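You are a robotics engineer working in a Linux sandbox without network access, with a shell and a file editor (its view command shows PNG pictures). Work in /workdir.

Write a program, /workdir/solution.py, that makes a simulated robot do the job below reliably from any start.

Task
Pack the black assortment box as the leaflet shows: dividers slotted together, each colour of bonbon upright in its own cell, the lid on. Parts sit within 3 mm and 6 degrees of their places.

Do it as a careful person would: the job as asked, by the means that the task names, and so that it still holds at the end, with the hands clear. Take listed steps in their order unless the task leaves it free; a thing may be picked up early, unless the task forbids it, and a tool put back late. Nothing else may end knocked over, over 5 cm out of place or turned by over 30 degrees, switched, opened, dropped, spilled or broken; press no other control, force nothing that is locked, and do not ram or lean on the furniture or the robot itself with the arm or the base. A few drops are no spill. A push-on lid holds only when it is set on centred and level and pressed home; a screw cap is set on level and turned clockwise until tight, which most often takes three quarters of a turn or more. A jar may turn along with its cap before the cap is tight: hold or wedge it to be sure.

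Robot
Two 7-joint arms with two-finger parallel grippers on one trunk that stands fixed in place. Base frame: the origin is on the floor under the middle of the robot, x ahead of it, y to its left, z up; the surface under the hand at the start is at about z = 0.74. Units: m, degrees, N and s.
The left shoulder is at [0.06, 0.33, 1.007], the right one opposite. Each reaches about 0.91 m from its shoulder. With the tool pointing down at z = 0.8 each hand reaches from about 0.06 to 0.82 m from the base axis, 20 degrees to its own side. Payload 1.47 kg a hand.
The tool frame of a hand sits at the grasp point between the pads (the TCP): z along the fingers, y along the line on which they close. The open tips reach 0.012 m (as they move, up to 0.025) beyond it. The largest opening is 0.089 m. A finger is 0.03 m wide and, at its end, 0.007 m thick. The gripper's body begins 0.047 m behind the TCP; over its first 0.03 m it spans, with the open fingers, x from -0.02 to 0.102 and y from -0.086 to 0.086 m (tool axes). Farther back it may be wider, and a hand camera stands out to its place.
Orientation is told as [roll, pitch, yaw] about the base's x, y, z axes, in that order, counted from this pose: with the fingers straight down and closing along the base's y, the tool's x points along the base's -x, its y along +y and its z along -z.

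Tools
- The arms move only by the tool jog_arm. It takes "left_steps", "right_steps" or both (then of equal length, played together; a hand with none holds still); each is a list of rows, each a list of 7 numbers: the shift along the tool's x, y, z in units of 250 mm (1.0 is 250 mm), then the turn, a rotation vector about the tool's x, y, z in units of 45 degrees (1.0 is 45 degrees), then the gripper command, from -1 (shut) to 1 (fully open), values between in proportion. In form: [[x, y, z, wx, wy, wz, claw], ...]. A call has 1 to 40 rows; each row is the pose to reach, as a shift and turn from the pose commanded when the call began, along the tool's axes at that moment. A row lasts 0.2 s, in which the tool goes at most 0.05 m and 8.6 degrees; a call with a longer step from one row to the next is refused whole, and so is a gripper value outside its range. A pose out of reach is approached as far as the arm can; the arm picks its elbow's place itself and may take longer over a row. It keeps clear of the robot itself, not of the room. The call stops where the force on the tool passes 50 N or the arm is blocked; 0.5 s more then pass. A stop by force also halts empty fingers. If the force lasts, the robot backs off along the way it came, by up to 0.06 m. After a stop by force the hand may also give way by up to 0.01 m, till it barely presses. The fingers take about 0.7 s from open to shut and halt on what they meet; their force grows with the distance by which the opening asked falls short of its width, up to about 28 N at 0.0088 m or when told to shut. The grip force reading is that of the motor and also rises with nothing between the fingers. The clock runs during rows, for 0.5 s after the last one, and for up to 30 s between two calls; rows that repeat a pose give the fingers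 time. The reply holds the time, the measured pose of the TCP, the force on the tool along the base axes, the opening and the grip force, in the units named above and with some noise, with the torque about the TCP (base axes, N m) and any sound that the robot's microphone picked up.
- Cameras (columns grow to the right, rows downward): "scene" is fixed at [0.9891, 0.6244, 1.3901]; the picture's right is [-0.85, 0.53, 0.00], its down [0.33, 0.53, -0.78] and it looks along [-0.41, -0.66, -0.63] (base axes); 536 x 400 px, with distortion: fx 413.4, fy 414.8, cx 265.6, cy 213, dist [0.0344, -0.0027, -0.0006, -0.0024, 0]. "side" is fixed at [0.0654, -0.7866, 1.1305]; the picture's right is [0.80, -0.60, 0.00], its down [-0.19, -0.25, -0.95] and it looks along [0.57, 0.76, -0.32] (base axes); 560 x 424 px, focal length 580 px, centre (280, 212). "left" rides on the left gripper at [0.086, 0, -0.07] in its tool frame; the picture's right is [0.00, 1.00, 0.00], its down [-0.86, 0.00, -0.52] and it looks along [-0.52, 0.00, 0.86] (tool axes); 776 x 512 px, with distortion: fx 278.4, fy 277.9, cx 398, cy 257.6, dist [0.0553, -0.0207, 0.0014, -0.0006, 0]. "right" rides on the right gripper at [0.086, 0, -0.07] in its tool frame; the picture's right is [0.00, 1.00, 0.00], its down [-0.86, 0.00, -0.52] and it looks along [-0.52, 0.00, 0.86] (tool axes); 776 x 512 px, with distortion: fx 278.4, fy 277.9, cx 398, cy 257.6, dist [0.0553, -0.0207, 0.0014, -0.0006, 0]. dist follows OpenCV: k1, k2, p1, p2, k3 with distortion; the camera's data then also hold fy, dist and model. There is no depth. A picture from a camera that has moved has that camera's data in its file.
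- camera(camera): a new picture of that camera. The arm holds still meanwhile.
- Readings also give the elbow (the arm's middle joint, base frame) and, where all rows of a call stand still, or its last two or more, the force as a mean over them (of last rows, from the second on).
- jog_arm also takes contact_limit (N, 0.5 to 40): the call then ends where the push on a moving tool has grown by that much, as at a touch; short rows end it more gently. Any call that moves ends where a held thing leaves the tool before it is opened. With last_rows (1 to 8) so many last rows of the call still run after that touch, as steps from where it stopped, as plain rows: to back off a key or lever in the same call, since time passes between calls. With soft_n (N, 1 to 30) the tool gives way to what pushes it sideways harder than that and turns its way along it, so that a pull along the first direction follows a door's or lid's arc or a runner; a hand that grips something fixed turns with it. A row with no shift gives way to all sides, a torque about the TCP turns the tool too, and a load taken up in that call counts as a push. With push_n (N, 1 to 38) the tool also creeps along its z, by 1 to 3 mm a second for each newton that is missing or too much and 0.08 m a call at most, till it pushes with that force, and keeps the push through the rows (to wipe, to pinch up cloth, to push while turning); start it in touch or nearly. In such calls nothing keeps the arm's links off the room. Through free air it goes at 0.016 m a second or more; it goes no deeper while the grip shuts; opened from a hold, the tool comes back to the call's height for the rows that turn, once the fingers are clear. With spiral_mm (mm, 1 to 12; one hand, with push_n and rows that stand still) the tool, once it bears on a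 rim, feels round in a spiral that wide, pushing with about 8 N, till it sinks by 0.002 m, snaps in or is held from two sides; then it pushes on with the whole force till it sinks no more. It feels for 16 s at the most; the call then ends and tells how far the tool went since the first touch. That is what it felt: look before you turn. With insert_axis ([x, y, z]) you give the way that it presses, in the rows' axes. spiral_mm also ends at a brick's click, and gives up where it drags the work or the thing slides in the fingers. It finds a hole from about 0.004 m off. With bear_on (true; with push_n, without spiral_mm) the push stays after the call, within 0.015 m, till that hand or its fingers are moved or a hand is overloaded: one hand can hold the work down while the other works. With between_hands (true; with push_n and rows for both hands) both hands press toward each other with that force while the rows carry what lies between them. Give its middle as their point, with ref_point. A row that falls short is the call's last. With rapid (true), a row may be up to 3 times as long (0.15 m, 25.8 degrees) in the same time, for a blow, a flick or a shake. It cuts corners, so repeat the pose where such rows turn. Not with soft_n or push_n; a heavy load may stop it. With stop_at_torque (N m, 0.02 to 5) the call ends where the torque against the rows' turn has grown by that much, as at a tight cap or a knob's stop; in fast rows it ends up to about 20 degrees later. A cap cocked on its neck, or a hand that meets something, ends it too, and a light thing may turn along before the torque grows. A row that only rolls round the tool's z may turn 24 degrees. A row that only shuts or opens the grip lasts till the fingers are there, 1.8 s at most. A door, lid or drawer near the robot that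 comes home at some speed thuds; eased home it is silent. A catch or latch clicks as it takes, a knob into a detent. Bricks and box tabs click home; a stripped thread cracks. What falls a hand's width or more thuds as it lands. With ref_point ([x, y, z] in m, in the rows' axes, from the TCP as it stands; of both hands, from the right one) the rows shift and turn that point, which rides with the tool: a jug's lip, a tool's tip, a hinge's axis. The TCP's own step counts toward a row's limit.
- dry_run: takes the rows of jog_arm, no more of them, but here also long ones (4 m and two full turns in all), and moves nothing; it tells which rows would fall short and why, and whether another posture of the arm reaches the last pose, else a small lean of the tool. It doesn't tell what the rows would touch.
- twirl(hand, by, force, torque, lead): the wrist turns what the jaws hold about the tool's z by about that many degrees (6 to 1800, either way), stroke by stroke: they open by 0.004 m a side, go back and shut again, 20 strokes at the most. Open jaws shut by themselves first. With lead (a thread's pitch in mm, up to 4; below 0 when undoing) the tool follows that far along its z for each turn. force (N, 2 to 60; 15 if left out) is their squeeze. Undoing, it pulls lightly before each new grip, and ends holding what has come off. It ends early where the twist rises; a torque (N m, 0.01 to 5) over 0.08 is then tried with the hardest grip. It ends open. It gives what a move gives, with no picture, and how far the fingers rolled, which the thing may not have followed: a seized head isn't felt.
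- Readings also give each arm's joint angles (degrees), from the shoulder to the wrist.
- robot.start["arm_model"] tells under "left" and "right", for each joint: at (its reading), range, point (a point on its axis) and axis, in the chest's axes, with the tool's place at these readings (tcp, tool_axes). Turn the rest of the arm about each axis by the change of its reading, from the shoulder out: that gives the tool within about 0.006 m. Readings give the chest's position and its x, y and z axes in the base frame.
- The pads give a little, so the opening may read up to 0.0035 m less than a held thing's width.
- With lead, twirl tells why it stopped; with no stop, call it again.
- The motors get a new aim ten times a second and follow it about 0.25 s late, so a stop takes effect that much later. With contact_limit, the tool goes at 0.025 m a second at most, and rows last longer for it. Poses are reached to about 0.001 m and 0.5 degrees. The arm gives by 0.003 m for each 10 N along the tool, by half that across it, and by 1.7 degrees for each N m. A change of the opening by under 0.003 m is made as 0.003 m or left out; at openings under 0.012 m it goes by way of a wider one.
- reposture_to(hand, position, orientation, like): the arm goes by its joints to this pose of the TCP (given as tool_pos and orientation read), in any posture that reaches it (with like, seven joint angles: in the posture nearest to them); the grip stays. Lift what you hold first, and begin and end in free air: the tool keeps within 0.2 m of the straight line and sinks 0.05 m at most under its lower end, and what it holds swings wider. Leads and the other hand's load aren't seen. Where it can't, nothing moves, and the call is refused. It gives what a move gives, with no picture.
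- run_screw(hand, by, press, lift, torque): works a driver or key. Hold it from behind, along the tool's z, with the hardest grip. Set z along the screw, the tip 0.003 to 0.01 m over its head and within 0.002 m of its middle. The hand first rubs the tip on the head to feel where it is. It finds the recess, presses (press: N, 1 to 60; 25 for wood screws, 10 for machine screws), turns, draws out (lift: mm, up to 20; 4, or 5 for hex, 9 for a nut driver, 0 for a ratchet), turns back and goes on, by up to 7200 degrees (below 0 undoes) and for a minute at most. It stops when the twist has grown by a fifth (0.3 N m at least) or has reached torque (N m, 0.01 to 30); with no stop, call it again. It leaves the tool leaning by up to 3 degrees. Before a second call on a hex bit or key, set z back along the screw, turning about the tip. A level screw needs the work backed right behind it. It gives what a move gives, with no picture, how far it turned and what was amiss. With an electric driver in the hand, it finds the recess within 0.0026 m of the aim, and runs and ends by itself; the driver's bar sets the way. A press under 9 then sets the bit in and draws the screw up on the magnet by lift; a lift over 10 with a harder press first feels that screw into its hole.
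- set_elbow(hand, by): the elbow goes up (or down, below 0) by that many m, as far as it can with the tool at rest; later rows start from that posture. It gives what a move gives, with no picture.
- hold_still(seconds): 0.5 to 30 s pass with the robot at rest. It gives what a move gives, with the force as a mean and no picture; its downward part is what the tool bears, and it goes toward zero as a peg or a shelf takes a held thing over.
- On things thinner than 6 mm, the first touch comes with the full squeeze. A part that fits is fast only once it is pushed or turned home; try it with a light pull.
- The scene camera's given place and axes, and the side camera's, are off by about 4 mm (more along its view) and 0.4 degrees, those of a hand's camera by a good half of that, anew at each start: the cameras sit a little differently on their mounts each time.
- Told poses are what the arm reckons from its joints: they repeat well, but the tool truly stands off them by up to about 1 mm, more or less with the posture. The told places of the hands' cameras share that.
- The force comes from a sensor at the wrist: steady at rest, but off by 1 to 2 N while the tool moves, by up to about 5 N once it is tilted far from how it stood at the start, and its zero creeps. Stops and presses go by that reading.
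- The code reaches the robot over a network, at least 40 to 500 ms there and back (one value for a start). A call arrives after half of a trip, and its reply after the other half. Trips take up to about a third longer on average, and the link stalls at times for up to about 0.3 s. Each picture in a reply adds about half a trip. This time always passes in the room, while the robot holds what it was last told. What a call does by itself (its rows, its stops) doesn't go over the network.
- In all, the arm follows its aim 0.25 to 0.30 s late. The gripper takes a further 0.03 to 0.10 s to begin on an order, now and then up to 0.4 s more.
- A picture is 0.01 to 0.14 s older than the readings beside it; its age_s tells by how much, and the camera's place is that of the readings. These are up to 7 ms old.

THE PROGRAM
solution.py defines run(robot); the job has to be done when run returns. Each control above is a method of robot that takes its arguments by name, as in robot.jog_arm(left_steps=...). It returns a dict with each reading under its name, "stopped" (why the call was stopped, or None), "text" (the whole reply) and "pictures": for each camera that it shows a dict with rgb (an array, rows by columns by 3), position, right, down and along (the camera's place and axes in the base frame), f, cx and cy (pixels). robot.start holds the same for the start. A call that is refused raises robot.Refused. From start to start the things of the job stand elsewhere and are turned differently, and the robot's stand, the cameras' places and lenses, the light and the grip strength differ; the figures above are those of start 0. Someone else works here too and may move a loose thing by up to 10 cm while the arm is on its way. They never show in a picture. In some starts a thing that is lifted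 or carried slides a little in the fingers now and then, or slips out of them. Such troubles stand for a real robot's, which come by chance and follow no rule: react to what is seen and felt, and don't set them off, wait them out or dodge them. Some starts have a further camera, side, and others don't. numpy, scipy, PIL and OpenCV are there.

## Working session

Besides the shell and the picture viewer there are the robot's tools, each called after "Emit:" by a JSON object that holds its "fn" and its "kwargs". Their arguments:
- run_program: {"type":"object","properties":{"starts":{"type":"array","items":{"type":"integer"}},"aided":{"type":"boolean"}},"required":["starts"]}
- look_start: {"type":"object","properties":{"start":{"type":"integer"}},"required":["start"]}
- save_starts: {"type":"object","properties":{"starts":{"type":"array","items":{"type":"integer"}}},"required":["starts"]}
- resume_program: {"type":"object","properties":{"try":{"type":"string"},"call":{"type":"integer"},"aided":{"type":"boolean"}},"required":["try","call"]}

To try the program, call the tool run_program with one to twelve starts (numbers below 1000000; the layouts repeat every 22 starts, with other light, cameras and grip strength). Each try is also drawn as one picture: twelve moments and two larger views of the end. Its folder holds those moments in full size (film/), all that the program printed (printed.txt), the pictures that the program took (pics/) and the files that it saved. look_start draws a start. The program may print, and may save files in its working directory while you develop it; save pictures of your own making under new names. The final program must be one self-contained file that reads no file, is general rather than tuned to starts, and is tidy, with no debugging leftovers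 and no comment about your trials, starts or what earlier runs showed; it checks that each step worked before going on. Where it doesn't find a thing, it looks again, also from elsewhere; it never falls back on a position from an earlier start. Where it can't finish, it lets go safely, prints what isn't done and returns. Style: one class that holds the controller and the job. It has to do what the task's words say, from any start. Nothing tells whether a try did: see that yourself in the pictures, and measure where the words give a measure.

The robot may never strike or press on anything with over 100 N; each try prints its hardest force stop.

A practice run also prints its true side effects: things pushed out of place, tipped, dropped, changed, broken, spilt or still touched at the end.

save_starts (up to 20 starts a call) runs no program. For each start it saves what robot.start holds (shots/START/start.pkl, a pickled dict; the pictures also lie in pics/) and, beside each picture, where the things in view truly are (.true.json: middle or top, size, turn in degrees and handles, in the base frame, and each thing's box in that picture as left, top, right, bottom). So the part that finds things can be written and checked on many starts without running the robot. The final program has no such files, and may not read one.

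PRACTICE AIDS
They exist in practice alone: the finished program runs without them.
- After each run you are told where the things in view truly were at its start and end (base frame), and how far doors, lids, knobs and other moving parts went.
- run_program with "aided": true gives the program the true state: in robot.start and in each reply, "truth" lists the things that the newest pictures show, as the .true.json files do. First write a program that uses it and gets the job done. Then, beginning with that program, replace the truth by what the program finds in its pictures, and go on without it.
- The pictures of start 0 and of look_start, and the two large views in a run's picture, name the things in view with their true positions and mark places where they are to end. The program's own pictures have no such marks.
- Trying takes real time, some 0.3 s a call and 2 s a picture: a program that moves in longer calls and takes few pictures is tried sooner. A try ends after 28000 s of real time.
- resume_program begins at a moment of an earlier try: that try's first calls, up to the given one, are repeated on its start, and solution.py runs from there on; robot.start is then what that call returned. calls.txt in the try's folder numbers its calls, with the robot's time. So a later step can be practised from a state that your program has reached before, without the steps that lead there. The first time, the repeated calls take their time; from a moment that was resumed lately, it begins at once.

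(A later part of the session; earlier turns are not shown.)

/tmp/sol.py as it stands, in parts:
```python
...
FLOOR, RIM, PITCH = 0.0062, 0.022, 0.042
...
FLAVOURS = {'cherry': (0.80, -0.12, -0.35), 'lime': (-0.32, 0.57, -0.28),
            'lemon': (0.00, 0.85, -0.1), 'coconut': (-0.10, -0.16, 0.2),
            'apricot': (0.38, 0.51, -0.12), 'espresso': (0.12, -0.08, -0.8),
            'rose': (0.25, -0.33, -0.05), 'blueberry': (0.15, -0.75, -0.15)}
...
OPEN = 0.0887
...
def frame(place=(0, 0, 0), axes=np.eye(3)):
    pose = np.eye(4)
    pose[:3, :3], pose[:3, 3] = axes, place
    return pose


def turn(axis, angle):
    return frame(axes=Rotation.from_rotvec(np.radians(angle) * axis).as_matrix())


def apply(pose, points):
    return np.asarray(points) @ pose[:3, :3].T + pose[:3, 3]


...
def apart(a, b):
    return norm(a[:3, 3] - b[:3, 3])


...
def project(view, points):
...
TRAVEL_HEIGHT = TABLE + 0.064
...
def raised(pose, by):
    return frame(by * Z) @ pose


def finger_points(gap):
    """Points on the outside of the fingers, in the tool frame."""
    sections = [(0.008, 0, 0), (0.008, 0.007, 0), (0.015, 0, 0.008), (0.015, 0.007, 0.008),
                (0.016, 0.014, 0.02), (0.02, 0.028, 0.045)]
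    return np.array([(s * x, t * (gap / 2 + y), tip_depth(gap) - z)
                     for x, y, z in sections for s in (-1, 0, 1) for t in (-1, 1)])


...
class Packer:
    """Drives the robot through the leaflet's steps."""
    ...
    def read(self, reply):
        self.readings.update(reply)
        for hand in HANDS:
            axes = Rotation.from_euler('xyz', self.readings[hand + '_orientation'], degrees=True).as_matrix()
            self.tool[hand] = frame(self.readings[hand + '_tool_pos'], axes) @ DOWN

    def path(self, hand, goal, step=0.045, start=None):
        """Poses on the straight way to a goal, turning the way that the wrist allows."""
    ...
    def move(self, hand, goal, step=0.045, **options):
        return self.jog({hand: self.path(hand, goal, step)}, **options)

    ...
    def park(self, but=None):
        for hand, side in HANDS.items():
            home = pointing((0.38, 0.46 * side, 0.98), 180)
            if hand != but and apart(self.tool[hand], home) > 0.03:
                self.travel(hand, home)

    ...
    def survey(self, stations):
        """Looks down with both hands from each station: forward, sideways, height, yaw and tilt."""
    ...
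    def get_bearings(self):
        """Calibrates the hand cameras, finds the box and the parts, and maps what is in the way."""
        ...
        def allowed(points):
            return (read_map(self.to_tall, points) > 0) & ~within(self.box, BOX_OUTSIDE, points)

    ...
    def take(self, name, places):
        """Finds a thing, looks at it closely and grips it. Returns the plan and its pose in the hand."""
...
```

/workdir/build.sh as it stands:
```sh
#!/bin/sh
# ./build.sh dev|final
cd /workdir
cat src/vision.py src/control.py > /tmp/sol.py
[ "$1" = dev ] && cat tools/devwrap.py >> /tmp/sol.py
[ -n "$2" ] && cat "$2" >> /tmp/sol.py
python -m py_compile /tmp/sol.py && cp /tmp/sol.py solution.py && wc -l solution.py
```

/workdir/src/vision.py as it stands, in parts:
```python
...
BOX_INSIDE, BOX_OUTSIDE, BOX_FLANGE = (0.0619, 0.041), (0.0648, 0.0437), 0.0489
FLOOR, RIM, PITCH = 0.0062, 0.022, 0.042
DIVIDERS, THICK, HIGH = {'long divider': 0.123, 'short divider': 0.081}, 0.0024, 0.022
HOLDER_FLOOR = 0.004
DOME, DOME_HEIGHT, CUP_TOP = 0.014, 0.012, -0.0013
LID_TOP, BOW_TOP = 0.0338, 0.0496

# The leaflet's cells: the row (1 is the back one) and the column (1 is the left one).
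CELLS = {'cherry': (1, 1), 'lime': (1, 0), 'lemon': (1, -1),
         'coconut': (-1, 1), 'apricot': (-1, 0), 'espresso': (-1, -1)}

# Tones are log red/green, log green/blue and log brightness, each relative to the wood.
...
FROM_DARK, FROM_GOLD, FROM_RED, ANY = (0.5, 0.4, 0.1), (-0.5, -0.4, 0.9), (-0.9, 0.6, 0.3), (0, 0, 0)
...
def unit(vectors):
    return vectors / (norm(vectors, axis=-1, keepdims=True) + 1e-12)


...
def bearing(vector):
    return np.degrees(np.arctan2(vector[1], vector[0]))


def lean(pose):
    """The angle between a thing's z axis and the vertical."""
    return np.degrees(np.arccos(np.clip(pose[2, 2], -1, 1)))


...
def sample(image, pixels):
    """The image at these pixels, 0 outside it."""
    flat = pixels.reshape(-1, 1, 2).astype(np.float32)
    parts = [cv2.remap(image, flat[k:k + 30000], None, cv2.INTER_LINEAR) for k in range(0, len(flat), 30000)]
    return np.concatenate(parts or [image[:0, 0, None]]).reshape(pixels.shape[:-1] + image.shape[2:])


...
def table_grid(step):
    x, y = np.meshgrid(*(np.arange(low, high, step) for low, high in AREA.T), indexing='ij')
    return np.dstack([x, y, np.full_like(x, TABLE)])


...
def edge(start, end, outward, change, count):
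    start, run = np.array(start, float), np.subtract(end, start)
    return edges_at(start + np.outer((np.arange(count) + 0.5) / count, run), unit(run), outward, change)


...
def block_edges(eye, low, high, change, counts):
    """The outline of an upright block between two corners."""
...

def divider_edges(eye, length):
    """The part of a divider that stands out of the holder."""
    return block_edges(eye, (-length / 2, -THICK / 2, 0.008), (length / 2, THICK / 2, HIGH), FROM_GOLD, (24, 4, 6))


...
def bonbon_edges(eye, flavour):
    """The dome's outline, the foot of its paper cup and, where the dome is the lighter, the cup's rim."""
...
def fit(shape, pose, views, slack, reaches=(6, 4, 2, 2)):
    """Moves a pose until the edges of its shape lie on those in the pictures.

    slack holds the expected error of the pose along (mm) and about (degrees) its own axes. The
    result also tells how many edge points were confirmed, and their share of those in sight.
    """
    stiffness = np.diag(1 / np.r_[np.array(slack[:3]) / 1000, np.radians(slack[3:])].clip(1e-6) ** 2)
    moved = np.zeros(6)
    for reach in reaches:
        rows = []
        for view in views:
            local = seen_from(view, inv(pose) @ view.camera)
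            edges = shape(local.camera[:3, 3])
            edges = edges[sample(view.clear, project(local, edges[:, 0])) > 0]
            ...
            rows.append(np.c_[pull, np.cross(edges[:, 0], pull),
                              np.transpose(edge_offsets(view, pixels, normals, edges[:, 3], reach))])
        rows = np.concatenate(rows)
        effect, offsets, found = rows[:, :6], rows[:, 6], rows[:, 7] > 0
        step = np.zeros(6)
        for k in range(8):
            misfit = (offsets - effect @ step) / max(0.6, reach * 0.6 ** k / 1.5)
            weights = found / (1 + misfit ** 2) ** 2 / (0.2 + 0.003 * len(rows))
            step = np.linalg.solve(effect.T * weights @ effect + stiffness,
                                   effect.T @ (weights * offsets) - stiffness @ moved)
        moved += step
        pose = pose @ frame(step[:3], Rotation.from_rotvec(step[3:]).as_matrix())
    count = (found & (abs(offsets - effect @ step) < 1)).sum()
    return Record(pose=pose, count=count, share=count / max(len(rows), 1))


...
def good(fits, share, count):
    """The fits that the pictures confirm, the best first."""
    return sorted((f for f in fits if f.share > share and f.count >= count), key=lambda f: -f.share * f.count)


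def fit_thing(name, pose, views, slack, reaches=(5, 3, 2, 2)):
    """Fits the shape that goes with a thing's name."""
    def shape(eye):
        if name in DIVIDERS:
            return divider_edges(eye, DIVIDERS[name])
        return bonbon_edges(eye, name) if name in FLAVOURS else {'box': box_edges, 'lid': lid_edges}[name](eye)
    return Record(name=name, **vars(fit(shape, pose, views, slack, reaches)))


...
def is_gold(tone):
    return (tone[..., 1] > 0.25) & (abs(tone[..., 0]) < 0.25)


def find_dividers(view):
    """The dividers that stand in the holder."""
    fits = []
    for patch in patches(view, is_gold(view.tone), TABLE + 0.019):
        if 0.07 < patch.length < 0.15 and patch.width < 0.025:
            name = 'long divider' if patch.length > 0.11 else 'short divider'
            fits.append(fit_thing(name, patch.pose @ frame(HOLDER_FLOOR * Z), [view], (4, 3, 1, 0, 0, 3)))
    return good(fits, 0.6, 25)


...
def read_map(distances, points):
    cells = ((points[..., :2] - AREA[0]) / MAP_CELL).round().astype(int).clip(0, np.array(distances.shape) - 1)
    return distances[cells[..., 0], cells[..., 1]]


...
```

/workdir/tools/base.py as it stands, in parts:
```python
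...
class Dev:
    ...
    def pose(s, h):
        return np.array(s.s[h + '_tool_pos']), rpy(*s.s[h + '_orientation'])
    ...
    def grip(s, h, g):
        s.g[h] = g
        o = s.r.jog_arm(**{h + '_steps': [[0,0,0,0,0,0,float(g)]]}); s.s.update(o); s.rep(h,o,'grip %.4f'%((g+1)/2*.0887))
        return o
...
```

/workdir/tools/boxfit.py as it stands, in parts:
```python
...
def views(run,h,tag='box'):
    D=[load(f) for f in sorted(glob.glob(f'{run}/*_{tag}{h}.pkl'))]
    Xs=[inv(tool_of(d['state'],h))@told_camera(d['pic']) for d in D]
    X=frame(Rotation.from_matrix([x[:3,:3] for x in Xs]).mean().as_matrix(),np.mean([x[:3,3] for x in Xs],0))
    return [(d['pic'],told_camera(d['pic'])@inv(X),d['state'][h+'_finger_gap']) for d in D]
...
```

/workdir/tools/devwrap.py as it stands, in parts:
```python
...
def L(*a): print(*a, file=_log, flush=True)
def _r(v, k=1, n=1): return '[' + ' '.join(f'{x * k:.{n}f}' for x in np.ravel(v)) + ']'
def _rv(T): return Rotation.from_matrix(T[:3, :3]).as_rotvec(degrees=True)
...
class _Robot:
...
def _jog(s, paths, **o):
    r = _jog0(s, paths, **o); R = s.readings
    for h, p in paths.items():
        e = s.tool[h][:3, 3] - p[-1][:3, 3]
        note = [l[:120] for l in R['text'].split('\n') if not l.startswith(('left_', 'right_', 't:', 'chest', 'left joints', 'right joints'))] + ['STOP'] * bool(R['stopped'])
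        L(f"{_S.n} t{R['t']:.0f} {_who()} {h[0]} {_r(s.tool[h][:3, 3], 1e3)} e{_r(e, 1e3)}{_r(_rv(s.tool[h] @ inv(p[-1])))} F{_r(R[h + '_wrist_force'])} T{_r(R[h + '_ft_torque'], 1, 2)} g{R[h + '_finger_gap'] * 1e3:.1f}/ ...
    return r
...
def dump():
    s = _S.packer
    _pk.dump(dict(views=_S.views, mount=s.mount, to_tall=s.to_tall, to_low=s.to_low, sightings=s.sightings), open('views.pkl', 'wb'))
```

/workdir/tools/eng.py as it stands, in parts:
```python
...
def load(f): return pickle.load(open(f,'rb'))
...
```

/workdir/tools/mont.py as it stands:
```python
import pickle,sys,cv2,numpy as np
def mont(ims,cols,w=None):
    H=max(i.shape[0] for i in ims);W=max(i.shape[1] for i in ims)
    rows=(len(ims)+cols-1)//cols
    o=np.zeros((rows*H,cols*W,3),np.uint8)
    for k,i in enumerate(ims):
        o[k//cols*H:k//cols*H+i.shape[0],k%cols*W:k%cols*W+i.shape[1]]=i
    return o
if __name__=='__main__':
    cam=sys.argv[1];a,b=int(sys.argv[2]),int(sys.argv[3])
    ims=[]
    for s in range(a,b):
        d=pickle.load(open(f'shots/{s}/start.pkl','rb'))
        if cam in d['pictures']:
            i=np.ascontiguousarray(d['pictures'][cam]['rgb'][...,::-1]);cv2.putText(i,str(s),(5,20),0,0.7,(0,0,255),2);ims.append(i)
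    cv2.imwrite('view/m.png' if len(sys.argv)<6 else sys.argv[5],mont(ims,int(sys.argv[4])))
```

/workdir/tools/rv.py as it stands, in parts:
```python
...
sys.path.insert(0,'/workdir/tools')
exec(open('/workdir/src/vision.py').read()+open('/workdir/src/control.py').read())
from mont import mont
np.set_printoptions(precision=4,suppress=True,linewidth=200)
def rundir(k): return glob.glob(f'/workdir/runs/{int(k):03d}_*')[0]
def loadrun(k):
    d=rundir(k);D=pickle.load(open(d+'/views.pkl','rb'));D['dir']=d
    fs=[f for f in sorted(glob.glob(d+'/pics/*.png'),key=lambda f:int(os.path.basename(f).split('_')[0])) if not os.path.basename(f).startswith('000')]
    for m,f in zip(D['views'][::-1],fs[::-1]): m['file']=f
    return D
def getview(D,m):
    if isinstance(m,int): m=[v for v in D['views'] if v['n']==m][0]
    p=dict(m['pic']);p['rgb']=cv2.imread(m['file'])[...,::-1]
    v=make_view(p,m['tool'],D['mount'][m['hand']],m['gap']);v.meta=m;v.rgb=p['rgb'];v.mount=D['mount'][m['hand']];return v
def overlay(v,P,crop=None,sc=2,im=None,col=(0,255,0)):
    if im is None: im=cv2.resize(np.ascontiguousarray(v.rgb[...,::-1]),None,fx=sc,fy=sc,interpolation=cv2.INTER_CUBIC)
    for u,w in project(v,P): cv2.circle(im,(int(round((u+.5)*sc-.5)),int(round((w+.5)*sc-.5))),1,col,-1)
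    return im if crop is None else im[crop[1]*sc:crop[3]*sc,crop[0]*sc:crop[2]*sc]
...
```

View /workdir/view/a.png

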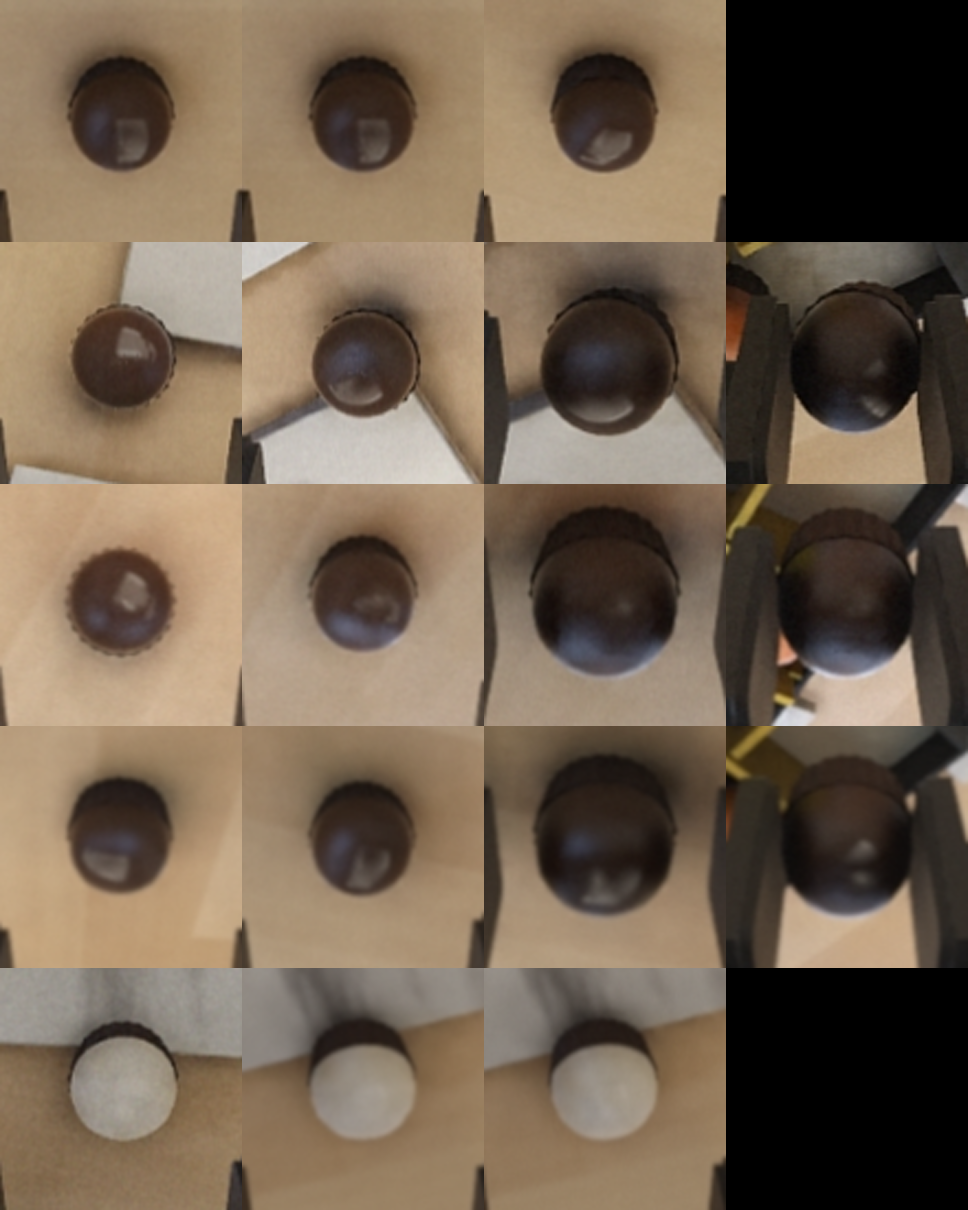

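```bash
cd /workdir && python - <<'E'
s=open('tools/devwrap.py').read()
s=s.replace("""q7 {R[h + '_joint angles'][6]:.0f}\"""","""q{_r(R[h + '_joint angles'], 1, 0)}\"""")
s=s.replace("l[:120]","l[:200]")
open('tools/devwrap.py','w').write(s)
s=open('tools/rv.py').read()
s=s.replace("def rundir(k): return glob.glob(f'/workdir/runs/{int(k):03d}_*')[0]","def rundir(k): return glob.glob(f'/workdir/runs/{int(k):03d}_*')[0] if isinstance(k,int) else '/workdir/runs/'+k")
open('tools/rv.py','w').write(s)
E
cat > /tmp/exp.py <<'E'

def run(robot):
    r = _Robot(robot); s = Packer(r); _S.packer = s
    rng = np.random.default_rng(int(robot.start['left_tool_pos'][1] * 1e4))
    try:
        s.get_bearings()
        for name in ['long divider', 'short divider', 'short divider', 'cherry', 'lime', 'lemon', 'coconut', 'apricot', 'espresso', 'lid']:
            spot = frame((0, 0, FLOOR + 0.02)) @ turn(Z, 90 * (name == 'short divider'))
            try: load = s.take(name, [spot, spot @ turn(Z, 180)])
            except RuntimeError: continue
            h = load.hand; start = s.aim[h]
            hang = 0.04 if name == 'lid' else 0.012
            low = apply(start, finger_points(0.02))[:, 2].min()
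            up = raised(start, TRAVEL_HEIGHT + hang - low)
            s.move(h, up, 0.016)
            goal = s.box @ load.place @ inv(load.held); goal[2, 3] = up[2, 3]
            d = apart(goal, up)
            if name in FLAVOURS or name == 'lid':
                goal[:3, 3] = up[:3, 3] + (goal - up)[:3, 3] * max(0.1, (d - 0.12) / d)
            poses = s.path(h, goal, 0.04)
            k = rng.integers(0, max(1, len(poses) - 1))
            rows = [[*map(float, m[:3, 3] / 0.25), *map(float, _rv(m) / 45), float(2 * (s.gap[h] if i < k else load.grip.wide) / OPEN - 1)] for i, m in enumerate(inv(s.aim[h]) @ poses)]
            s.read(r.jog_arm(**{h + '_steps': rows})); s.gap[h] = load.grip.wide; s.aim[h] = s.tool[h]
            L('DROP', name, k, len(poses), s.readings['text'][-200:].split('\n')[-1])
        s.park()
        s.survey([(0.50, 0.26, 0.98, 0, 0), (0.55, 0.26, 0.98, 0, 26), (0.66, 0.26, 0.98, 0, 26)])
        for t in _S.cur: pass
        seen = {}
        for m in _S.views[-6:]:
            for t in m['truth']: seen[(t['name'], tuple(t['centre']))] = t
        for t in seen.values(): L('END', t['name'], t['centre'], t['yaw'], t['tilt'])
    except Exception: L(_tb.format_exc())
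    dump()
E
./build.sh dev /tmp/exp.py
```

```text
1031 solution.py
```

Emit:
{"fn": "run_program", "kwargs": {"starts": [0,10,2,16], "aided": true}}

```text
start 0: the program ran to its end; ended at 211 s after 102 calls; force stops 0; side effects: none; picture: runs/013_start0/film.png
truly, at the start (base frame, m): long divider middle [0.636, 0.201, 0.755], turned -92.0 degrees; short divider middle [0.556, 0.203, 0.755], turned -92.0 degrees; short divider middle [0.596, 0.202, 0.755], turned -92.0 degrees; lemon bonbon middle [0.432, 0.042, 0.753], turned 23.0 degrees; espresso bonbon middle [0.606, -0.443, 0.753], turned -84.0 degrees; cherry bonbon middle [0.786, -0.134, 0.753], turned -52.0 degrees; apricot bonbon middle [0.546, -0.053, 0.753], turned -141.0 degrees; coconut bonbon middle [0.462, -0.385, 0.753], turned -57.0 degrees; lime bonbon middle [0.523, -0.296, 0.761], turned -30.0 degrees; clear gift lid middle [0.745, 0.262, 0.766], turned -100.0 degrees; rose bonbon middle [0.538, -0.226, 0.761], turned -85.0 degrees; marble slab middle [0.572, -0.251, 0.744], turned -85.0 degrees; blueberry bonbon middle [0.605, -0.275, 0.761], turned -85.0 degrees; divider holder middle [0.596, 0.202, 0.746], turned -92.0 degrees; assortment box middle [0.653, -0.04, 0.751], turned -90.0 degrees
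truly, at the end (base frame, m): long divider middle [0.636, 0.201, 0.755], turned -92.0 degrees; short divider middle [0.568, 0.17, 0.763], turned -82.0 degrees; short divider middle [0.61, 0.152, 0.763], turned -74.0 degrees; lemon bonbon middle [0.516, 0.013, 0.753], turned -57.0 degrees; espresso bonbon middle [0.657, -0.491, 0.753], turned -77.0 degrees; cherry bonbon middle [0.783, -0.138, 0.753], turned -44.0 degrees; apricot bonbon middle [0.554, -0.055, 0.753], turned -173.0 degrees; coconut bonbon middle [0.433, -0.295, 0.755], turned 142.0 degrees; lime bonbon middle [0.575, -0.198, 0.761], turned 26.0 degrees; clear gift lid middle [0.708, 0.178, 0.773], turned 178.0 degrees; blueberry bonbon middle [0.605, -0.275, 0.761], turned -85.0 degrees; divider holder middle [0.596, 0.202, 0.746], turned -92.0 degrees; marble slab middle [0.572, -0.251, 0.744], turned -85.0 degrees; rose bonbon middle [0.538, -0.226, 0.761], turned -85.0 degrees; assortment box middle [0.653, -0.04, 0.751], turned -90.0 degrees; leaflet middle [0.983, -0.089, 0.873], turned -91.0 degrees

start 10: the program ran to its end; ended at 229 s after 101 calls; force stops 0; side effects: none; picture: runs/013_start10/film.png
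truly, at the start (base frame, m): long divider middle [0.577, 0.128, 0.755], turned -77.0 degrees; short divider middle [0.499, 0.11, 0.755], turned -77.0 degrees; short divider middle [0.538, 0.119, 0.755], turned -77.0 degrees; lemon bonbon middle [0.714, -0.261, 0.753], turned -68.0 degrees; espresso bonbon middle [0.455, -0.119, 0.753], turned 135.0 degrees; cherry bonbon middle [0.701, -0.189, 0.753], turned -68.0 degrees; apricot bonbon middle [0.673, -0.326, 0.753], turned 118.0 degrees; coconut bonbon middle [0.624, -0.561, 0.753], turned 118.0 degrees; lime bonbon middle [0.698, -0.456, 0.753], turned -131.0 degrees; clear gift lid middle [0.704, 0.206, 0.766], turned -112.0 degrees; rose bonbon middle [0.552, -0.308, 0.761], turned -90.0 degrees; marble slab middle [0.583, -0.335, 0.744], turned -90.0 degrees; blueberry bonbon middle [0.614, -0.362, 0.761], turned -90.0 degrees; divider holder middle [0.538, 0.119, 0.746], turned -77.0 degrees; assortment box middle [0.603, -0.09, 0.751], turned -90.0 degrees; leaflet middle [0.858, -0.219, 0.873], turned -89.0 degrees
truly, at the end (base frame, m): long divider middle [0.593, 0.102, 0.753], turned -76.0 degrees; short divider middle [0.568, -0.001, 0.746], turned -143.0 degrees; short divider middle [0.544, 0.103, 0.763], turned -85.0 degrees; lemon bonbon middle [0.699, -0.243, 0.753], turned -99.0 degrees; espresso bonbon middle [0.455, -0.119, 0.753], turned 135.0 degrees; cherry bonbon middle [0.691, -0.173, 0.753], turned -125.0 degrees; apricot bonbon middle [0.67, -0.374, 0.753], turned 113.0 degrees; coconut bonbon middle [0.615, -0.361, 0.786], turned 77.0 degrees; lime bonbon middle [0.682, -0.302, 0.754], turned -77.0 degrees; clear gift lid middle [0.69, 0.176, 0.766], turned -138.0 degrees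; blueberry bonbon middle [0.614, -0.362, 0.761], turned -90.0 degrees; leaflet middle [0.858, -0.219, 0.873], turned -89.0 degrees; rose bonbon middle [0.552, -0.308, 0.761], turned -90.0 degrees; marble slab middle [0.583, -0.335, 0.744], turned -90.0 degrees; assortment box middle [0.603, -0.09, 0.751], turned -90.0 degrees; divider holder middle [0.537, 0.118, 0.746], turned -77.0 degrees

start 2: the program ran to its end; ended at 180 s after 105 calls; force stops 0; side effects: none; picture: runs/013_start2/film.png
truly, at the start (base frame, m): long divider middle [0.637, 0.268, 0.755], turned -75.0 degrees; short divider middle [0.559, 0.248, 0.755], turned -75.0 degrees; short divider middle [0.598, 0.258, 0.755], turned -75.0 degrees; lemon bonbon middle [0.471, -0.175, 0.753], turned 144.0 degrees; espresso bonbon middle [0.415, 0.019, 0.753], turned -165.0 degrees; cherry bonbon middle [0.677, -0.39, 0.753], turned -46.0 degrees; apricot bonbon middle [0.69, -0.147, 0.761], turned -61.0 degrees; coconut bonbon middle [0.768, 0.077, 0.753], turned 175.0 degrees; lime bonbon middle [0.74, -0.332, 0.753], turned -60.0 degrees; clear gift lid middle [0.822, 0.342, 0.766], turned -113.0 degrees; rose bonbon middle [0.607, -0.176, 0.761], turned -89.0 degrees; divider holder middle [0.598, 0.258, 0.746], turned -75.0 degrees; marble slab middle [0.638, -0.203, 0.744], turned -89.0 degrees; blueberry bonbon middle [0.669, -0.23, 0.761], turned -89.0 degrees; assortment box middle [0.653, 0.06, 0.751], turned -90.0 degrees
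truly, at the end (base frame, m): long divider middle [0.648, 0.264, 0.753], turned -75.0 degrees; short divider middle [0.616, 0.113, 0.763], turned -31.0 degrees; short divider middle [0.628, 0.138, 0.755], turned -24.0 degrees; lemon bonbon middle [0.475, -0.175, 0.753], turned 155.0 degrees; espresso bonbon middle [0.415, 0.019, 0.753], turned -165.0 degrees; cherry bonbon middle [0.674, -0.337, 0.753], turned -37.0 degrees; apricot bonbon middle [0.68, -0.113, 0.761], turned -24.0 degrees; coconut bonbon middle [0.764, 0.085, 0.753], turned -155.0 degrees; lime bonbon middle [0.724, -0.249, 0.753], turned -24.0 degrees; clear gift lid middle [0.811, 0.351, 0.766], turned -117.0 degrees; blueberry bonbon middle [0.669, -0.23, 0.761], turned -89.0 degrees; rose bonbon middle [0.607, -0.176, 0.761], turned -89.0 degrees; divider holder middle [0.598, 0.258, 0.746], turned -75.0 degrees; marble slab middle [0.638, -0.203, 0.744], turned -89.0 degrees; assortment box middle [0.653, 0.06, 0.751], turned -90.0 degrees; leaflet middle [0.963, -0.077, 0.873], turned -79.0 degrees

start 16: the program ran to its end; ended at 225 s after 117 calls; force stops 0; side effects: none; picture: runs/013_start16/film.png
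truly, at the start (base frame, m): long divider middle [0.572, 0.136, 0.755], turned -92.0 degrees; short divider middle [0.492, 0.138, 0.755], turned -92.0 degrees; short divider middle [0.532, 0.137, 0.755], turned -92.0 degrees; lemon bonbon middle [0.54, -0.026, 0.753], turned -80.0 degrees; espresso bonbon middle [0.658, -0.126, 0.753], turned 18.0 degrees; cherry bonbon middle [0.668, -0.187, 0.753], turned -24.0 degrees; apricot bonbon middle [0.786, -0.078, 0.753], turned 138.0 degrees; coconut bonbon middle [0.634, 0.116, 0.753], turned -128.0 degrees; lime bonbon middle [0.588, -0.179, 0.761], turned -97.0 degrees; clear gift lid middle [0.742, 0.198, 0.766], turned -99.0 degrees; rose bonbon middle [0.497, -0.209, 0.761], turned -115.0 degrees; marble slab middle [0.514, -0.247, 0.744], turned -115.0 degrees; blueberry bonbon middle [0.531, -0.284, 0.761], turned -115.0 degrees; divider holder middle [0.532, 0.137, 0.746], turned -92.0 degrees; assortment box middle [0.653, 0.01, 0.751], turned -90.0 degrees
truly, at the end (base frame, m): long divider middle [0.602, 0.104, 0.746], turned -98.0 degrees; short divider middle [0.573, 0.048, 0.751], turned -45.0 degrees; short divider middle [0.578, 0.105, 0.753], turned -68.0 degrees; lemon bonbon middle [0.544, -0.013, 0.753], turned -5.0 degrees; espresso bonbon middle [0.658, -0.126, 0.753], turned 18.0 degrees; cherry bonbon middle [0.67, -0.166, 0.753], turned -50.0 degrees; apricot bonbon middle [0.759, -0.07, 0.753], turned -166.0 degrees; coconut bonbon middle [0.635, 0.115, 0.753], turned -99.0 degrees; lime bonbon middle [0.596, -0.148, 0.753], turned -124.0 degrees; clear gift lid middle [0.745, 0.196, 0.766], turned -97.0 degrees; blueberry bonbon middle [0.531, -0.284, 0.761], turned -115.0 degrees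; marble slab middle [0.514, -0.247, 0.744], turned -115.0 degrees; rose bonbon middle [0.497, -0.209, 0.761], turned -115.0 degrees; divider holder middle [0.532, 0.137, 0.746], turned -92.0 degrees; assortment box middle [0.653, 0.01, 0.751], turned -90.0 degrees; leaflet middle [0.958, -0.005, 0.873], turned -90.0 degrees
```

```bash
cd /workdir && for r in 0 10 2 16; do echo == $r; grep -h "END" runs/013_start$r/log.txt | grep -v "holder\|slab\|rose\|blueb\|box\|leaf" | awk '$NF>0 || /divider/' | sed 's/END //' | tr '\n' ';'; echo; grep -h "left the tool\|DROP espr" runs/013_start$r/log.txt | cut -c1-60; done; grep -h "survey" runs/013_start0/log.txt | grep -v LOOK| head -4 | sed 's/e\[.*q\[/q[/'; python - <<'E'
import sys; sys.path.insert(0,'/workdir/tools')
from rv import *
ims=[]
for r in (0,10,2,16):
    D=loadrun(f'013_start{r}');v=getview(D,D['views'][-4])
    t=[t['centre'] for t in v.meta['truth'] if 'divider' in t['name'] and 'holder' not in t['name']]
    u,w=project(v,np.mean(t,0))
    ims.append(cv2.resize(cv2.getRectSubPix(np.ascontiguousarray(v.rgb[...,::-1]),(300,220),(u,w)),None,fx=2,fy=2,interpolation=cv2.INTER_CUBIC))
cv2.imwrite('/workdir/view/a.png',mont(ims,2))
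E
```

```text
== 0
long divider [0.636, 0.201, 0.755] -92.0 0;short divider [0.568, 0.17, 0.763] -82.0 0;short divider [0.61, 0.152, 0.763] -74.0 0;coconut bonbon [0.433, -0.295, 0.755] 142.0 84;clear gift lid [0.708, 0.178, 0.773] 178.0 6;
== 10
long divider [0.593, 0.102, 0.753] -76.0 90;short divider [0.568, -0.001, 0.746] -143.0 88;short divider [0.544, 0.103, 0.763] -85.0 0;lime bonbon [0.682, -0.302, 0.754] -77.0 98;
DROP espresso 0 12 chest axes: [[1.0, 0.0, 0.0], [0.0, 1.0, 
== 2
long divider [0.648, 0.264, 0.753] -75.0 90;short divider [0.616, 0.113, 0.763] -31.0 86;short divider [0.628, 0.138, 0.755] -24.0 63;
== 16
long divider [0.602, 0.104, 0.746] -98.0 90;short divider [0.573, 0.048, 0.751] -45.0 101;short divider [0.578, 0.105, 0.753] -68.0 90;
106 t214 move l [742.2 197.6 860.5] e[0.3 -0.3 -8.6][-0.2 0.
1 t5 get_bearings/survey l [500.5 259.8 979.4] q[33 -5 -23 120 -2 65 11]
1 t5 get_bearings/survey r [499.7 -260.0 979.5] q[48 -6 -38 120 -4 65 13]
4 t8 get_bearings/survey l [640.1 309.8 1010.2] q[28 3 -26 116 1 35 2]
4 t8 get_bearings/survey r [640.0 -310.8 1010.6] q[42 4 -41 116 2 35 0]
```

View /workdir/view/a.png

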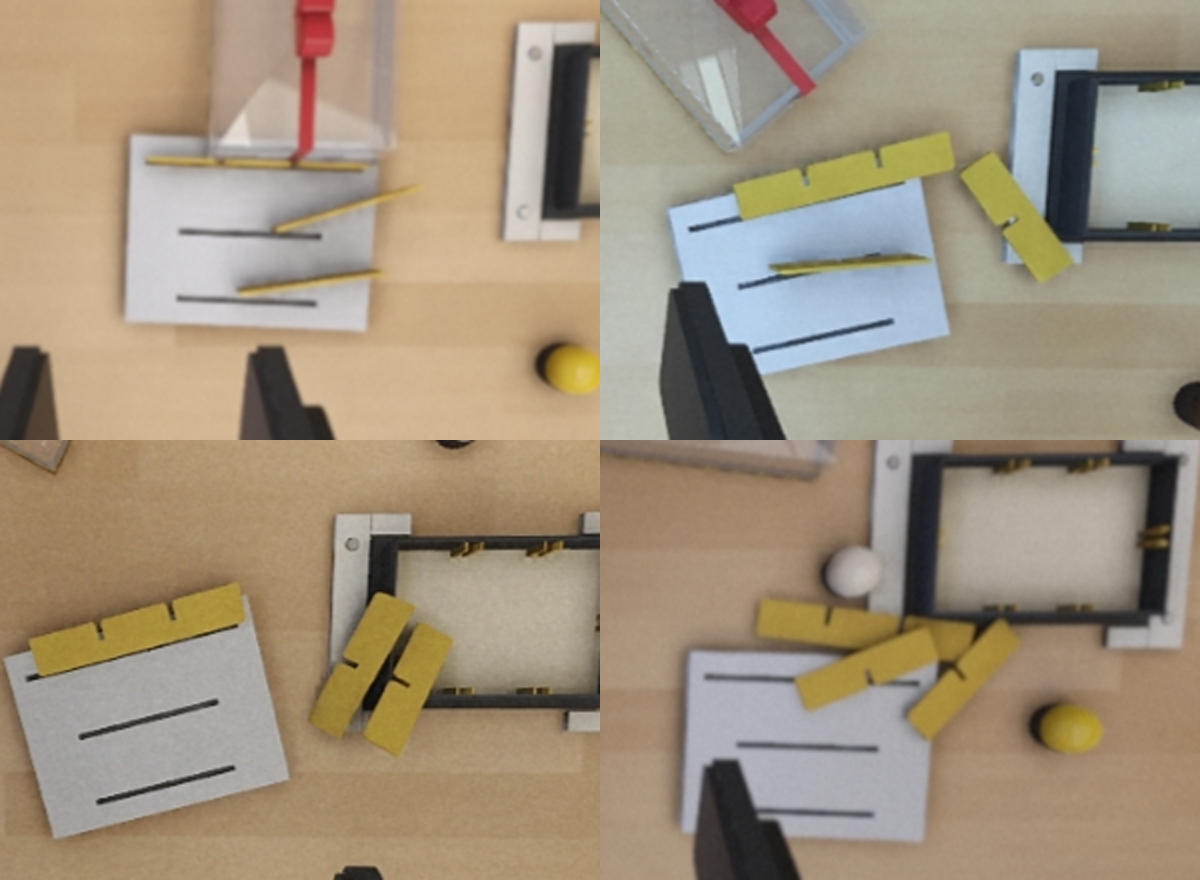

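```bash
cd /workdir && for r in 0 10 16; do echo == $r; grep -h "take/travel \|park" runs/013_start$r/log.txt | sed 's/ t[0-9]* [a-z_/]* / /; s/e\[.*q\[/q[/' | cut -c1-110| tr '\n' ';'; echo; done; sed -n '/PLAN lid/,/DROP/p' runs/013_start16/log.txt | cut -c1-250; grep -h -i "reach\|blocked" runs/013*/log.txt | cut -c1-30,120-330 | head
```

```text
== 0
7 r [380.4 -460.3 980.4] q[29 -35 -43 138 -25 71 -0];8 l [636.2 208.1 828.5] q[21 31 -13 99 16 50 -92];15 l [597.3 220.1 828.3] q[27 26 -17 108 10 48 -87];22 l [556.5 221.8 827.2] q[29 19 -18 119 9 43 -86];29 l [378.1 459.6 976.8] q[33 -38 -46 138 -28 73 3];30 l [380.1 460.0 979.9] q[34 -38 -46 137 -27 73 2];31 r [764.7 -128.4 824.1] q[37 57 -32 66 22 50 24];39 r [524.4 -295.4 830.1] q[59 19 -56 128 24 44 77];47 r [433.2 40.6 826.6] q[62 22 -18 114 10 45 -7];54 r [462.6 -384.3 828.7] q[34 2 -42 141 2 38 -54];62 r [545.2 -50.0 826.0] q[50 28 -23 106 14 49 -25];69 r [606.0 -440.8 826.9] q[31 38 -50 104 35 55 56];71 r [578.4 -396.8 800.7] q[76 61 -67 134 14 9 75];73 r [605.9 -443.5 825.3] q[30 37 -48 105 34 54 56];75 r [593.4 -396.3 806.8] q[69 59 -67 121 15 31 86];77 r [608.5 -458.4 817.6] q[-73 83 82 83 -42 82 -82];79 r [660.7 -510.8 822.0] q[-52 58 50 72 -28 73 82];81 r [645.0 -435.6 799.8] q[-17 42 28 102 -84 73 138];83 r [656.0 -536.5 811.5] q[-59 86 82 50 -43 93 -96];85 r [379.4 -459.5 979.4] q[-133 49 126 136 -38 80 13];86 l [746.1 256.0 852.8] q[27 59 -41 56 32 74 74];93 l [379.3 459.2 980.5] q[13 -29 -30 138 -15 69 -8];
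== 10
7 r [380.0 -460.0 979.8] q[30 -36 -44 138 -25 72 1];8 l [576.5 127.2 829.2] q[12 26 10 107 -6 48 -51];16 l [379.1 458.9 980.0] q[-8 -26 -13 139 -6 66 -17];17 r [504.2 90.2 828.6] q[62 38 -23 90 17 56 -70];24 r [540.4 100.6 828.3] q[57 45 -22 78 17 60 -71];31 r [687.2 -177.5 824.2] q[38 41 -26 91 2 44 -118];38 r [696.6 -452.8 824.7] q[24 59 -56 75 49 71 55];46 r [695.4 -256.2 825.3] q[28 36 -22 98 5 36 -142];53 r [624.1 -545.2 829.4] q[12 42 -42 92 31 58 -85];65 r [662.9 -342.2 823.2] q[20 35 -31 100 43 51 -93];67 r [680.4 -418.9 822.2] q[28 51 -50 85 40 63 -15];75 r [437.9 -84.7 813.0] q[117 61 -76 123 31 55 84];77 r [456.3 -119.5 827.3] q[85 16 -57 132 20 42 -32];84 r [381.7 -460.5 979.8] q[123 29 -150 138 15 68 -36];85 l [704.9 205.8 851.6] q[11 44 -1 73 0 64 79];92 l [380.4 460.0 979.8] q[-30 -25 7 139 3 66 -25];
== 16
7 r [380.5 -460.1 979.6] q[29 -35 -43 138 -24 71 -0];8 l [570.7 136.0 829.2] q[18 24 3 109 -2 47 -70];15 l [491.8 157.7 829.2] q[16 11 5 128 -2 41 -69];22 l [532.0 156.9 827.1] q[14 17 7 120 -3 43 -69];30 l [380.8 460.3 977.8] q[11 -28 -29 138 -14 67 -9];31 r [669.2 -187.1 824.9] q[38 44 -33 85 26 59 -46];38 r [589.1 -177.4 829.7] q[41 28 -28 107 17 49 -86];45 r [539.3 -26.9 823.5] q[74 39 -49 102 36 55 55];53 r [380.2 -461.2 978.3] q[36 -39 -48 137 -29 74 4];54 l [632.1 114.9 825.6] q[30 36 -12 91 9 54 -60];61 l [380.1 460.6 979.1] q[29 -35 -43 138 -24 71 -0];62 r [756.4 -72.2 822.5] q[47 58 -38 71 23 41 30];69 r [656.9 -124.2 825.4] q[48 47 -41 83 33 62 76];71 r [378.7 -458.5 979.6] q[41 -43 -50 137 -33 77 8];72 l [634.7 -84.0 806.3] q[49 44 -17 94 92 25 -101];74 l [380.2 460.0 979.8] q[30 -36 -44 138 -25 72 1];75 r [657.9 -123.9 827.1] q[161 -56 -122 81 -49 70 -46];77 r [379.1 -459.3 980.3] q[39 -42 -50 137 -32 76 7];81 l [380.0 459.9 980.0] q[30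 -36 -43 138 -25 72 0];82 r [379.8 -460.2 980.1] q[40 -42 -50 137 -32 76 7];86 r [379.8 -459.8 979.8] q[41 -43 -51 137 -33 76 8];87 l [653.1 -87.0 814.2] q[34 49 -6 78 47 41 -86];89 l [378.8 459.9 979.8] q[19 -31 -35 138 -19 69 -5];90 r [657.3 -125.5 823.3] q[50 49 -44 83 36 62 74];92 r [379.8 -460.5 979.9] q[43 -44 -52 136 -34 78 9];93 l [658.5 -76.2 805.9] q[38 54 -20 76 76 56 -106];95 l [379.3 459.8 979.2] q[21 -32 -37 138 -20 70 -4];96 r [659.1 -124.6 826.0] q[50 49 -44 82 36 64 59];98 r [379.9 -459.7 980.0] q[44 -46 -52 136 -35 78 10];99 l [642.5 -88.0 814.5] q[39 44 -6 89 57 26 -74];101 l [741.7 200.0 851.9] q[21 56 -20 53 18 73 -96];108 l [380.0 460.4 979.7] q[24 -33 -40 138 -22 70 -3];
   PLAN lid [742 200 740] lean 0 left yaw 81 tilt 0 cost -0.03 room 0.082 twist -88 spare 0.029
101 t208 take/travel l [741.7 200.0 851.9] e[-0.3 0.3 0.2][-0.1 0.2 0.1] F[0.0 0.0 0.0] T[-0.01 -0.01 0.01] g41.4/0.1 q[21 56 -20 53 18 73 -96]
102 LOOK take l
   FIT refine lid [741.9 197.9 739.5] yaw 80.6 lean 0.0 d[-0.1 -1.8 -0.4][-0.0 0.0 -0.1] 0.97/64 TRUE [742 198 766] foot 740 yaw -99 tilt 0
103 t211 take l [742.1 197.9 801.4] e[0.2 -0.0 0.0][-0.1 0.2 0.2] F[0.1 0.2 0.4] T[-0.04 0.01 0.00] g41.4/0.2 q[21 59 -19 56 18 67 -96]
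104 LOOK take l
   FIT refine lid [741.9 198.3 739.2] yaw 80.7 lean 0.0 d[0.0 0.3 -0.3][-0.0 -0.0 0.0] 0.86/114 TRUE [742 198 766] foot 740 yaw -99 tilt 0
105 t212 take/close_on/set_gap l [742.1 197.8 801.5] e[0.2 -0.1 0.1][-0.1 0.1 0.1] F[0.1 0.1 0.4] T[-0.03 -0.01 0.01] g18.1/27.8 q[21 59 -19 56 18 67 -96]
106 t214 move l [742.2 197.6 860.5] e[0.3 -0.3 -8.6][-0.2 0.1 0.1] F[-0.1 0.1 0.5] T[-0.03 0.00 0.00] g0.0/14.6 q[21 56 -22 52 19 74 -96] stopped in row 5 (left hand): the held thing left the tool; the commanded pose is now the measured one STOP
DROP lid 0 3 chest axes: [[1.0, 0.0, 0.0001], [0.0, 1.0, -0.0001], [-0.0001, 0.0001, 1.0]]
73 t136 take/travel l [383.8 -.1 q[175 -109 -97 140 -175 149 105] left hand out of reach, approached as far as the arm can: row 18 (row 18: joint 1, 5 at its end (1 is at the shoulder); short by 0.008 m and 9.0 degrees)
77 t143 take/travel l [382.7 -1 q[176 -76 -89 120 -96 120 150] left hand out of reach, approached as far as the arm can: row 8 (row 8: joint 1 at its end (1 is at the shoulder); short by 0.004 m and 4.0 degrees)
81 t148 take/travel l [398.1 -0.0 q[175 -77 -88 111 -90 118 155] left hand out of reach, approached as far as the arm can: row 8 (row 8: joint 1 at its end (1 is at the shoulder); short by 0.01 m and 10.0 degrees)
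85 t153 take/travel l [387.3 -.0 q[175 -72 -90 117 -92 116 151] left hand out of reach, approached as far as the arm can: row 8 (row 8: joint 1 at its end (1 is at the shoulder); short by 0.007 m and 7.0 degrees)
```

```bash
cd /workdir && cp -r src /tmp/src_v1 && python - <<'E'
s=open('src/vision.py').read()
def rep(a,b):
    global s
    assert s.count(a)==1,(s.count(a),a)
    s=s.replace(a,b)
rep("""LID_TOP, BOW_TOP = 0.0338, 0.0496

# The leaflet's cells: the row (1 is the back one) and the column (1 is the left one).
CELLS = {'cherry': (1, 1), 'lime': (1, 0), 'lemon': (1, -1),
         'coconut': (-1, 1), 'apricot': (-1, 0), 'espresso': (-1, -1)}
""","""LID_TOP, BOW_TOP, LID_SEAT = 0.0338, 0.0496, 0.006

# Half the length, half the width and the height of each thing with corners.
BLOCKS = {'box': (*BOX_OUTSIDE, RIM), 'lid': (0.069, 0.048, LID_TOP),
          **{name: (length / 2, THICK / 2, HIGH) for name, length in DIVIDERS.items()}}
""")
rep('''def divider_edges(eye, length):
    """The part of a divider that stands out of the holder."""
    return block_edges(eye, (-length / 2, -THICK / 2, 0.008), (length / 2, THICK / 2, HIGH), FROM_GOLD, (24, 4, 6))
''','''def divider_edges(eye, length, hidden):
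    """A divider's outline, but for the part at its foot that the holder hides."""
    return block_edges(eye, (-length / 2, -THICK / 2, hidden), (length / 2, THICK / 2, HIGH), FROM_GOLD, (24, 4, 8))
''')
rep('''    result also tells how many edge points were confirmed, and their share of those in sight.
''','''    result also tells how many edge points were confirmed, their share of those in sight, and the
    doubt that is left about the place along each axis.
''')
rep('''            step = np.linalg.solve(effect.T * weights @ effect + stiffness,
                                   effect.T @ (weights * offsets) - stiffness @ moved)
''','''            doubt = inv(effect.T * weights @ effect + stiffness)
            step = doubt @ (effect.T @ (weights * offsets) - stiffness @ moved)
''')
rep('''    return Record(pose=pose, count=count, share=count / max(len(rows), 1))
''','''    return Record(pose=pose, count=count, share=count / max(len(rows), 1), doubt=np.sqrt(doubt.diagonal()[:3]))
''')
rep('''def fit_thing(name, pose, views, slack, reaches=(5, 3, 2, 2)):
    """Fits the shape that goes with a thing's name."""
    def shape(eye):
        if name in DIVIDERS:
            return divider_edges(eye, DIVIDERS[name])
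        return bonbon_edges(eye, name) if name in FLAVOURS else {'box': box_edges, 'lid': lid_edges}[name](eye)
    return Record(name=name, **vars(fit(shape, pose, views, slack, reaches)))
''','''def fit_thing(name, pose, views, slack, reaches=(5, 3, 2, 2), in_holder=False):
    """Fits the shape that goes with a thing's name."""
    def shape(eye):
        if name in DIVIDERS:
            return divider_edges(eye, DIVIDERS[name], 0.008 * in_holder)
        return bonbon_edges(eye, name) if name in FLAVOURS else {'box': box_edges, 'lid': lid_edges}[name](eye)
    return Record(name=name, in_holder=in_holder, **vars(fit(shape, pose, views, slack, reaches)))


def refine(thing, views, reaches=(4, 3, 2, 2)):
    """Fits a thing anew, leaving it as free to lean as the place where it stands allows."""
    if thing.name in FLAVOURS:
        slack = (3, 3, 3, *[6 * (lean(thing.pose) > 1)] * 2, 0)
    else:
        slack = (3, 3, 0.8, 0, 0, 3) if thing.in_holder else (3, 3, 3, 2, 2, 3)
    return fit_thing(thing.name, thing.pose, views, slack, reaches, thing.in_holder)
''')
rep('''            fits.append(fit_thing(name, patch.pose @ frame(HOLDER_FLOOR * Z), [view], (4, 3, 1, 0, 0, 3)))
    return good(fits, 0.6, 25)
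''','''            pose = patch.pose @ frame(HOLDER_FLOOR * Z)
            fits.append(fit_thing(name, pose, [view], (4, 3, 1, 0, 0, 3), in_holder=True))
    return good(fits, 0.6, 25)


def gold_image(view, known):
    """1 where a view shows gold, -1 where it doesn't, 0 on the fingers and on known dividers."""
    gold = np.float32(2 * is_gold(view.tone) - 1) * view.clear
    for thing in known:
        length, width, height = np.add(BLOCKS[thing.name], 0.0015)
        corners = apply(thing.pose, list(product((-length, length), (-width, width), (0, height))))
        cv2.fillConvexPoly(gold, cv2.convexHull(project(view, corners).round().astype(np.int32)), 0)
    return cv2.GaussianBlur(gold, (0, 0), 0.8)


def find_fallen(name, views, known, allowed):
    """A divider that lies or stands anyhow: random poses are sifted by the gold that they cover."""
    random, golds = np.random.default_rng(0), [gold_image(view, known) for view in views]
    places = table_grid(0.002).reshape(-1, 3)
    places[:, 2] += random.uniform(0.001, 0.04, len(places))
    places = places[sum(sample(gold, project(view, places)) for view, gold in zip(views, golds)) > 1.5]
    places = places[allowed(places)]
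    if not len(places):
        return []
    face = np.array(list(product(np.linspace(-0.48, 0.48, 13) * DIVIDERS[name], [0], (-0.009, 0, 0.009))))
    trials = np.c_[random.choice(places, 6000), random.uniform((0, -20, 0), (180, 20, 180), (6000, 3))]
    for spread in (1.0, 0.7, 0.5, 0.35, 0.25, 0.15, 0.1):
        axes = Rotation.from_euler('xyz', trials[:, 3:], degrees=True).as_matrix()
        points = trials[:, None, :3] + face @ axes.transpose(0, 2, 1)
        score = sum(sample(gold, project(view, points)).mean(1)
                    * (0.12 + abs((unit(trials[:, :3] - view.camera[:3, 3]) * axes[..., 1]).sum(1)))
                    for view, gold in zip(views, golds))
        best = np.argsort(-score)[:80]
        poses = [frame(trials[k, :3], axes[k]) @ frame(-HIGH / 2 * Z) for k in best[:40:5]]
        trials = np.tile(trials[best], (30, 1))
        trials[80:] += spread * random.normal(0, (0.005, 0.005, 0.004, 14, 5, 5), trials[80:].shape)
    fits = [fit_thing(name, pose, views, (4, 4, 4, 10, 4, 4), (8, 5, 3, 2, 2)) for pose in poses]
    return [right_way_up(found, views) for found in good(fits, 0.6, 50) if found.doubt.max() < 0.001][:1]


def right_way_up(divider, views):
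    """A divider's fit, turned over if its slots show at the other edge."""
    long = divider.name == 'long divider'
    slots = list(product((-PITCH / 2, PITCH / 2) if long else [0], [0], HIGH * long + (1 - 2 * long) * np.r_[3:8] / 1000))

    def closed(pose):
        return np.mean([sample(view.tone, project(view, apply(pose, slots)))[:, 1] for view in views]) - 0.08 * pose[2, 2]

    return Record(**{**vars(divider), 'pose': min(divider.pose, divider.pose @ frame(HIGH * Z) @ turn(X, 180), key=closed)})
''')
open('src/vision.py','w').write(s)
E
cat > tools/t3.py <<'E'
import sys,time; sys.path.insert(0,'/workdir/tools')
from rv import *
ims=[]
for r in (0,10,2,16):
    D=loadrun(f'013_start{r}');vs=[getview(D,m) for m in D['views'][-6:] if m['hand']=='left']
    T=[t for t in vs[1].meta['truth'] if 'divider' in t['name'] and 'holder' not in t['name']]
    known=[];im=None
    for name in ('short divider','long divider','short divider'):
        t0=time.time();f=find_fallen(name,vs,known,lambda p:read_map(D['to_tall'],p)>0)
        for f in f:
            c=apply(f.pose,HIGH/2*Z);t=min(T,key=lambda t:norm(c-t['centre']))
            print(r,name,((c-t['centre'])*1e3).round(1),round(bearing(f.pose[:,0])),round(lean(f.pose)),'true',t['name'],t['yaw'],t['tilt'],round(f.share,2),f.count,(f.doubt*1e3).round(2),round(time.time()-t0,1))
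            known.append(f);L=DIVIDERS[name]/2
            im=overlay(vs[1],apply(f.pose,[(x,0,HIGH) for x in np.linspace(-L,L,20)]),im=im)
            im=overlay(vs[1],apply(f.pose,[(x,0,0) for x in np.linspace(-L,L,20)]),im=im,col=(0,0,255))
    u,w=project(vs[1],np.mean([t['centre'] for t in T],0))
    ims.append(cv2.getRectSubPix(im,(500,340),(2*u,2*w)))
cv2.imwrite('/workdir/view/a.png',mont(ims,2))
E
python tools/t3.py
```

```text
bash:  3450 Segmentation fault         python tools/t3.py
```

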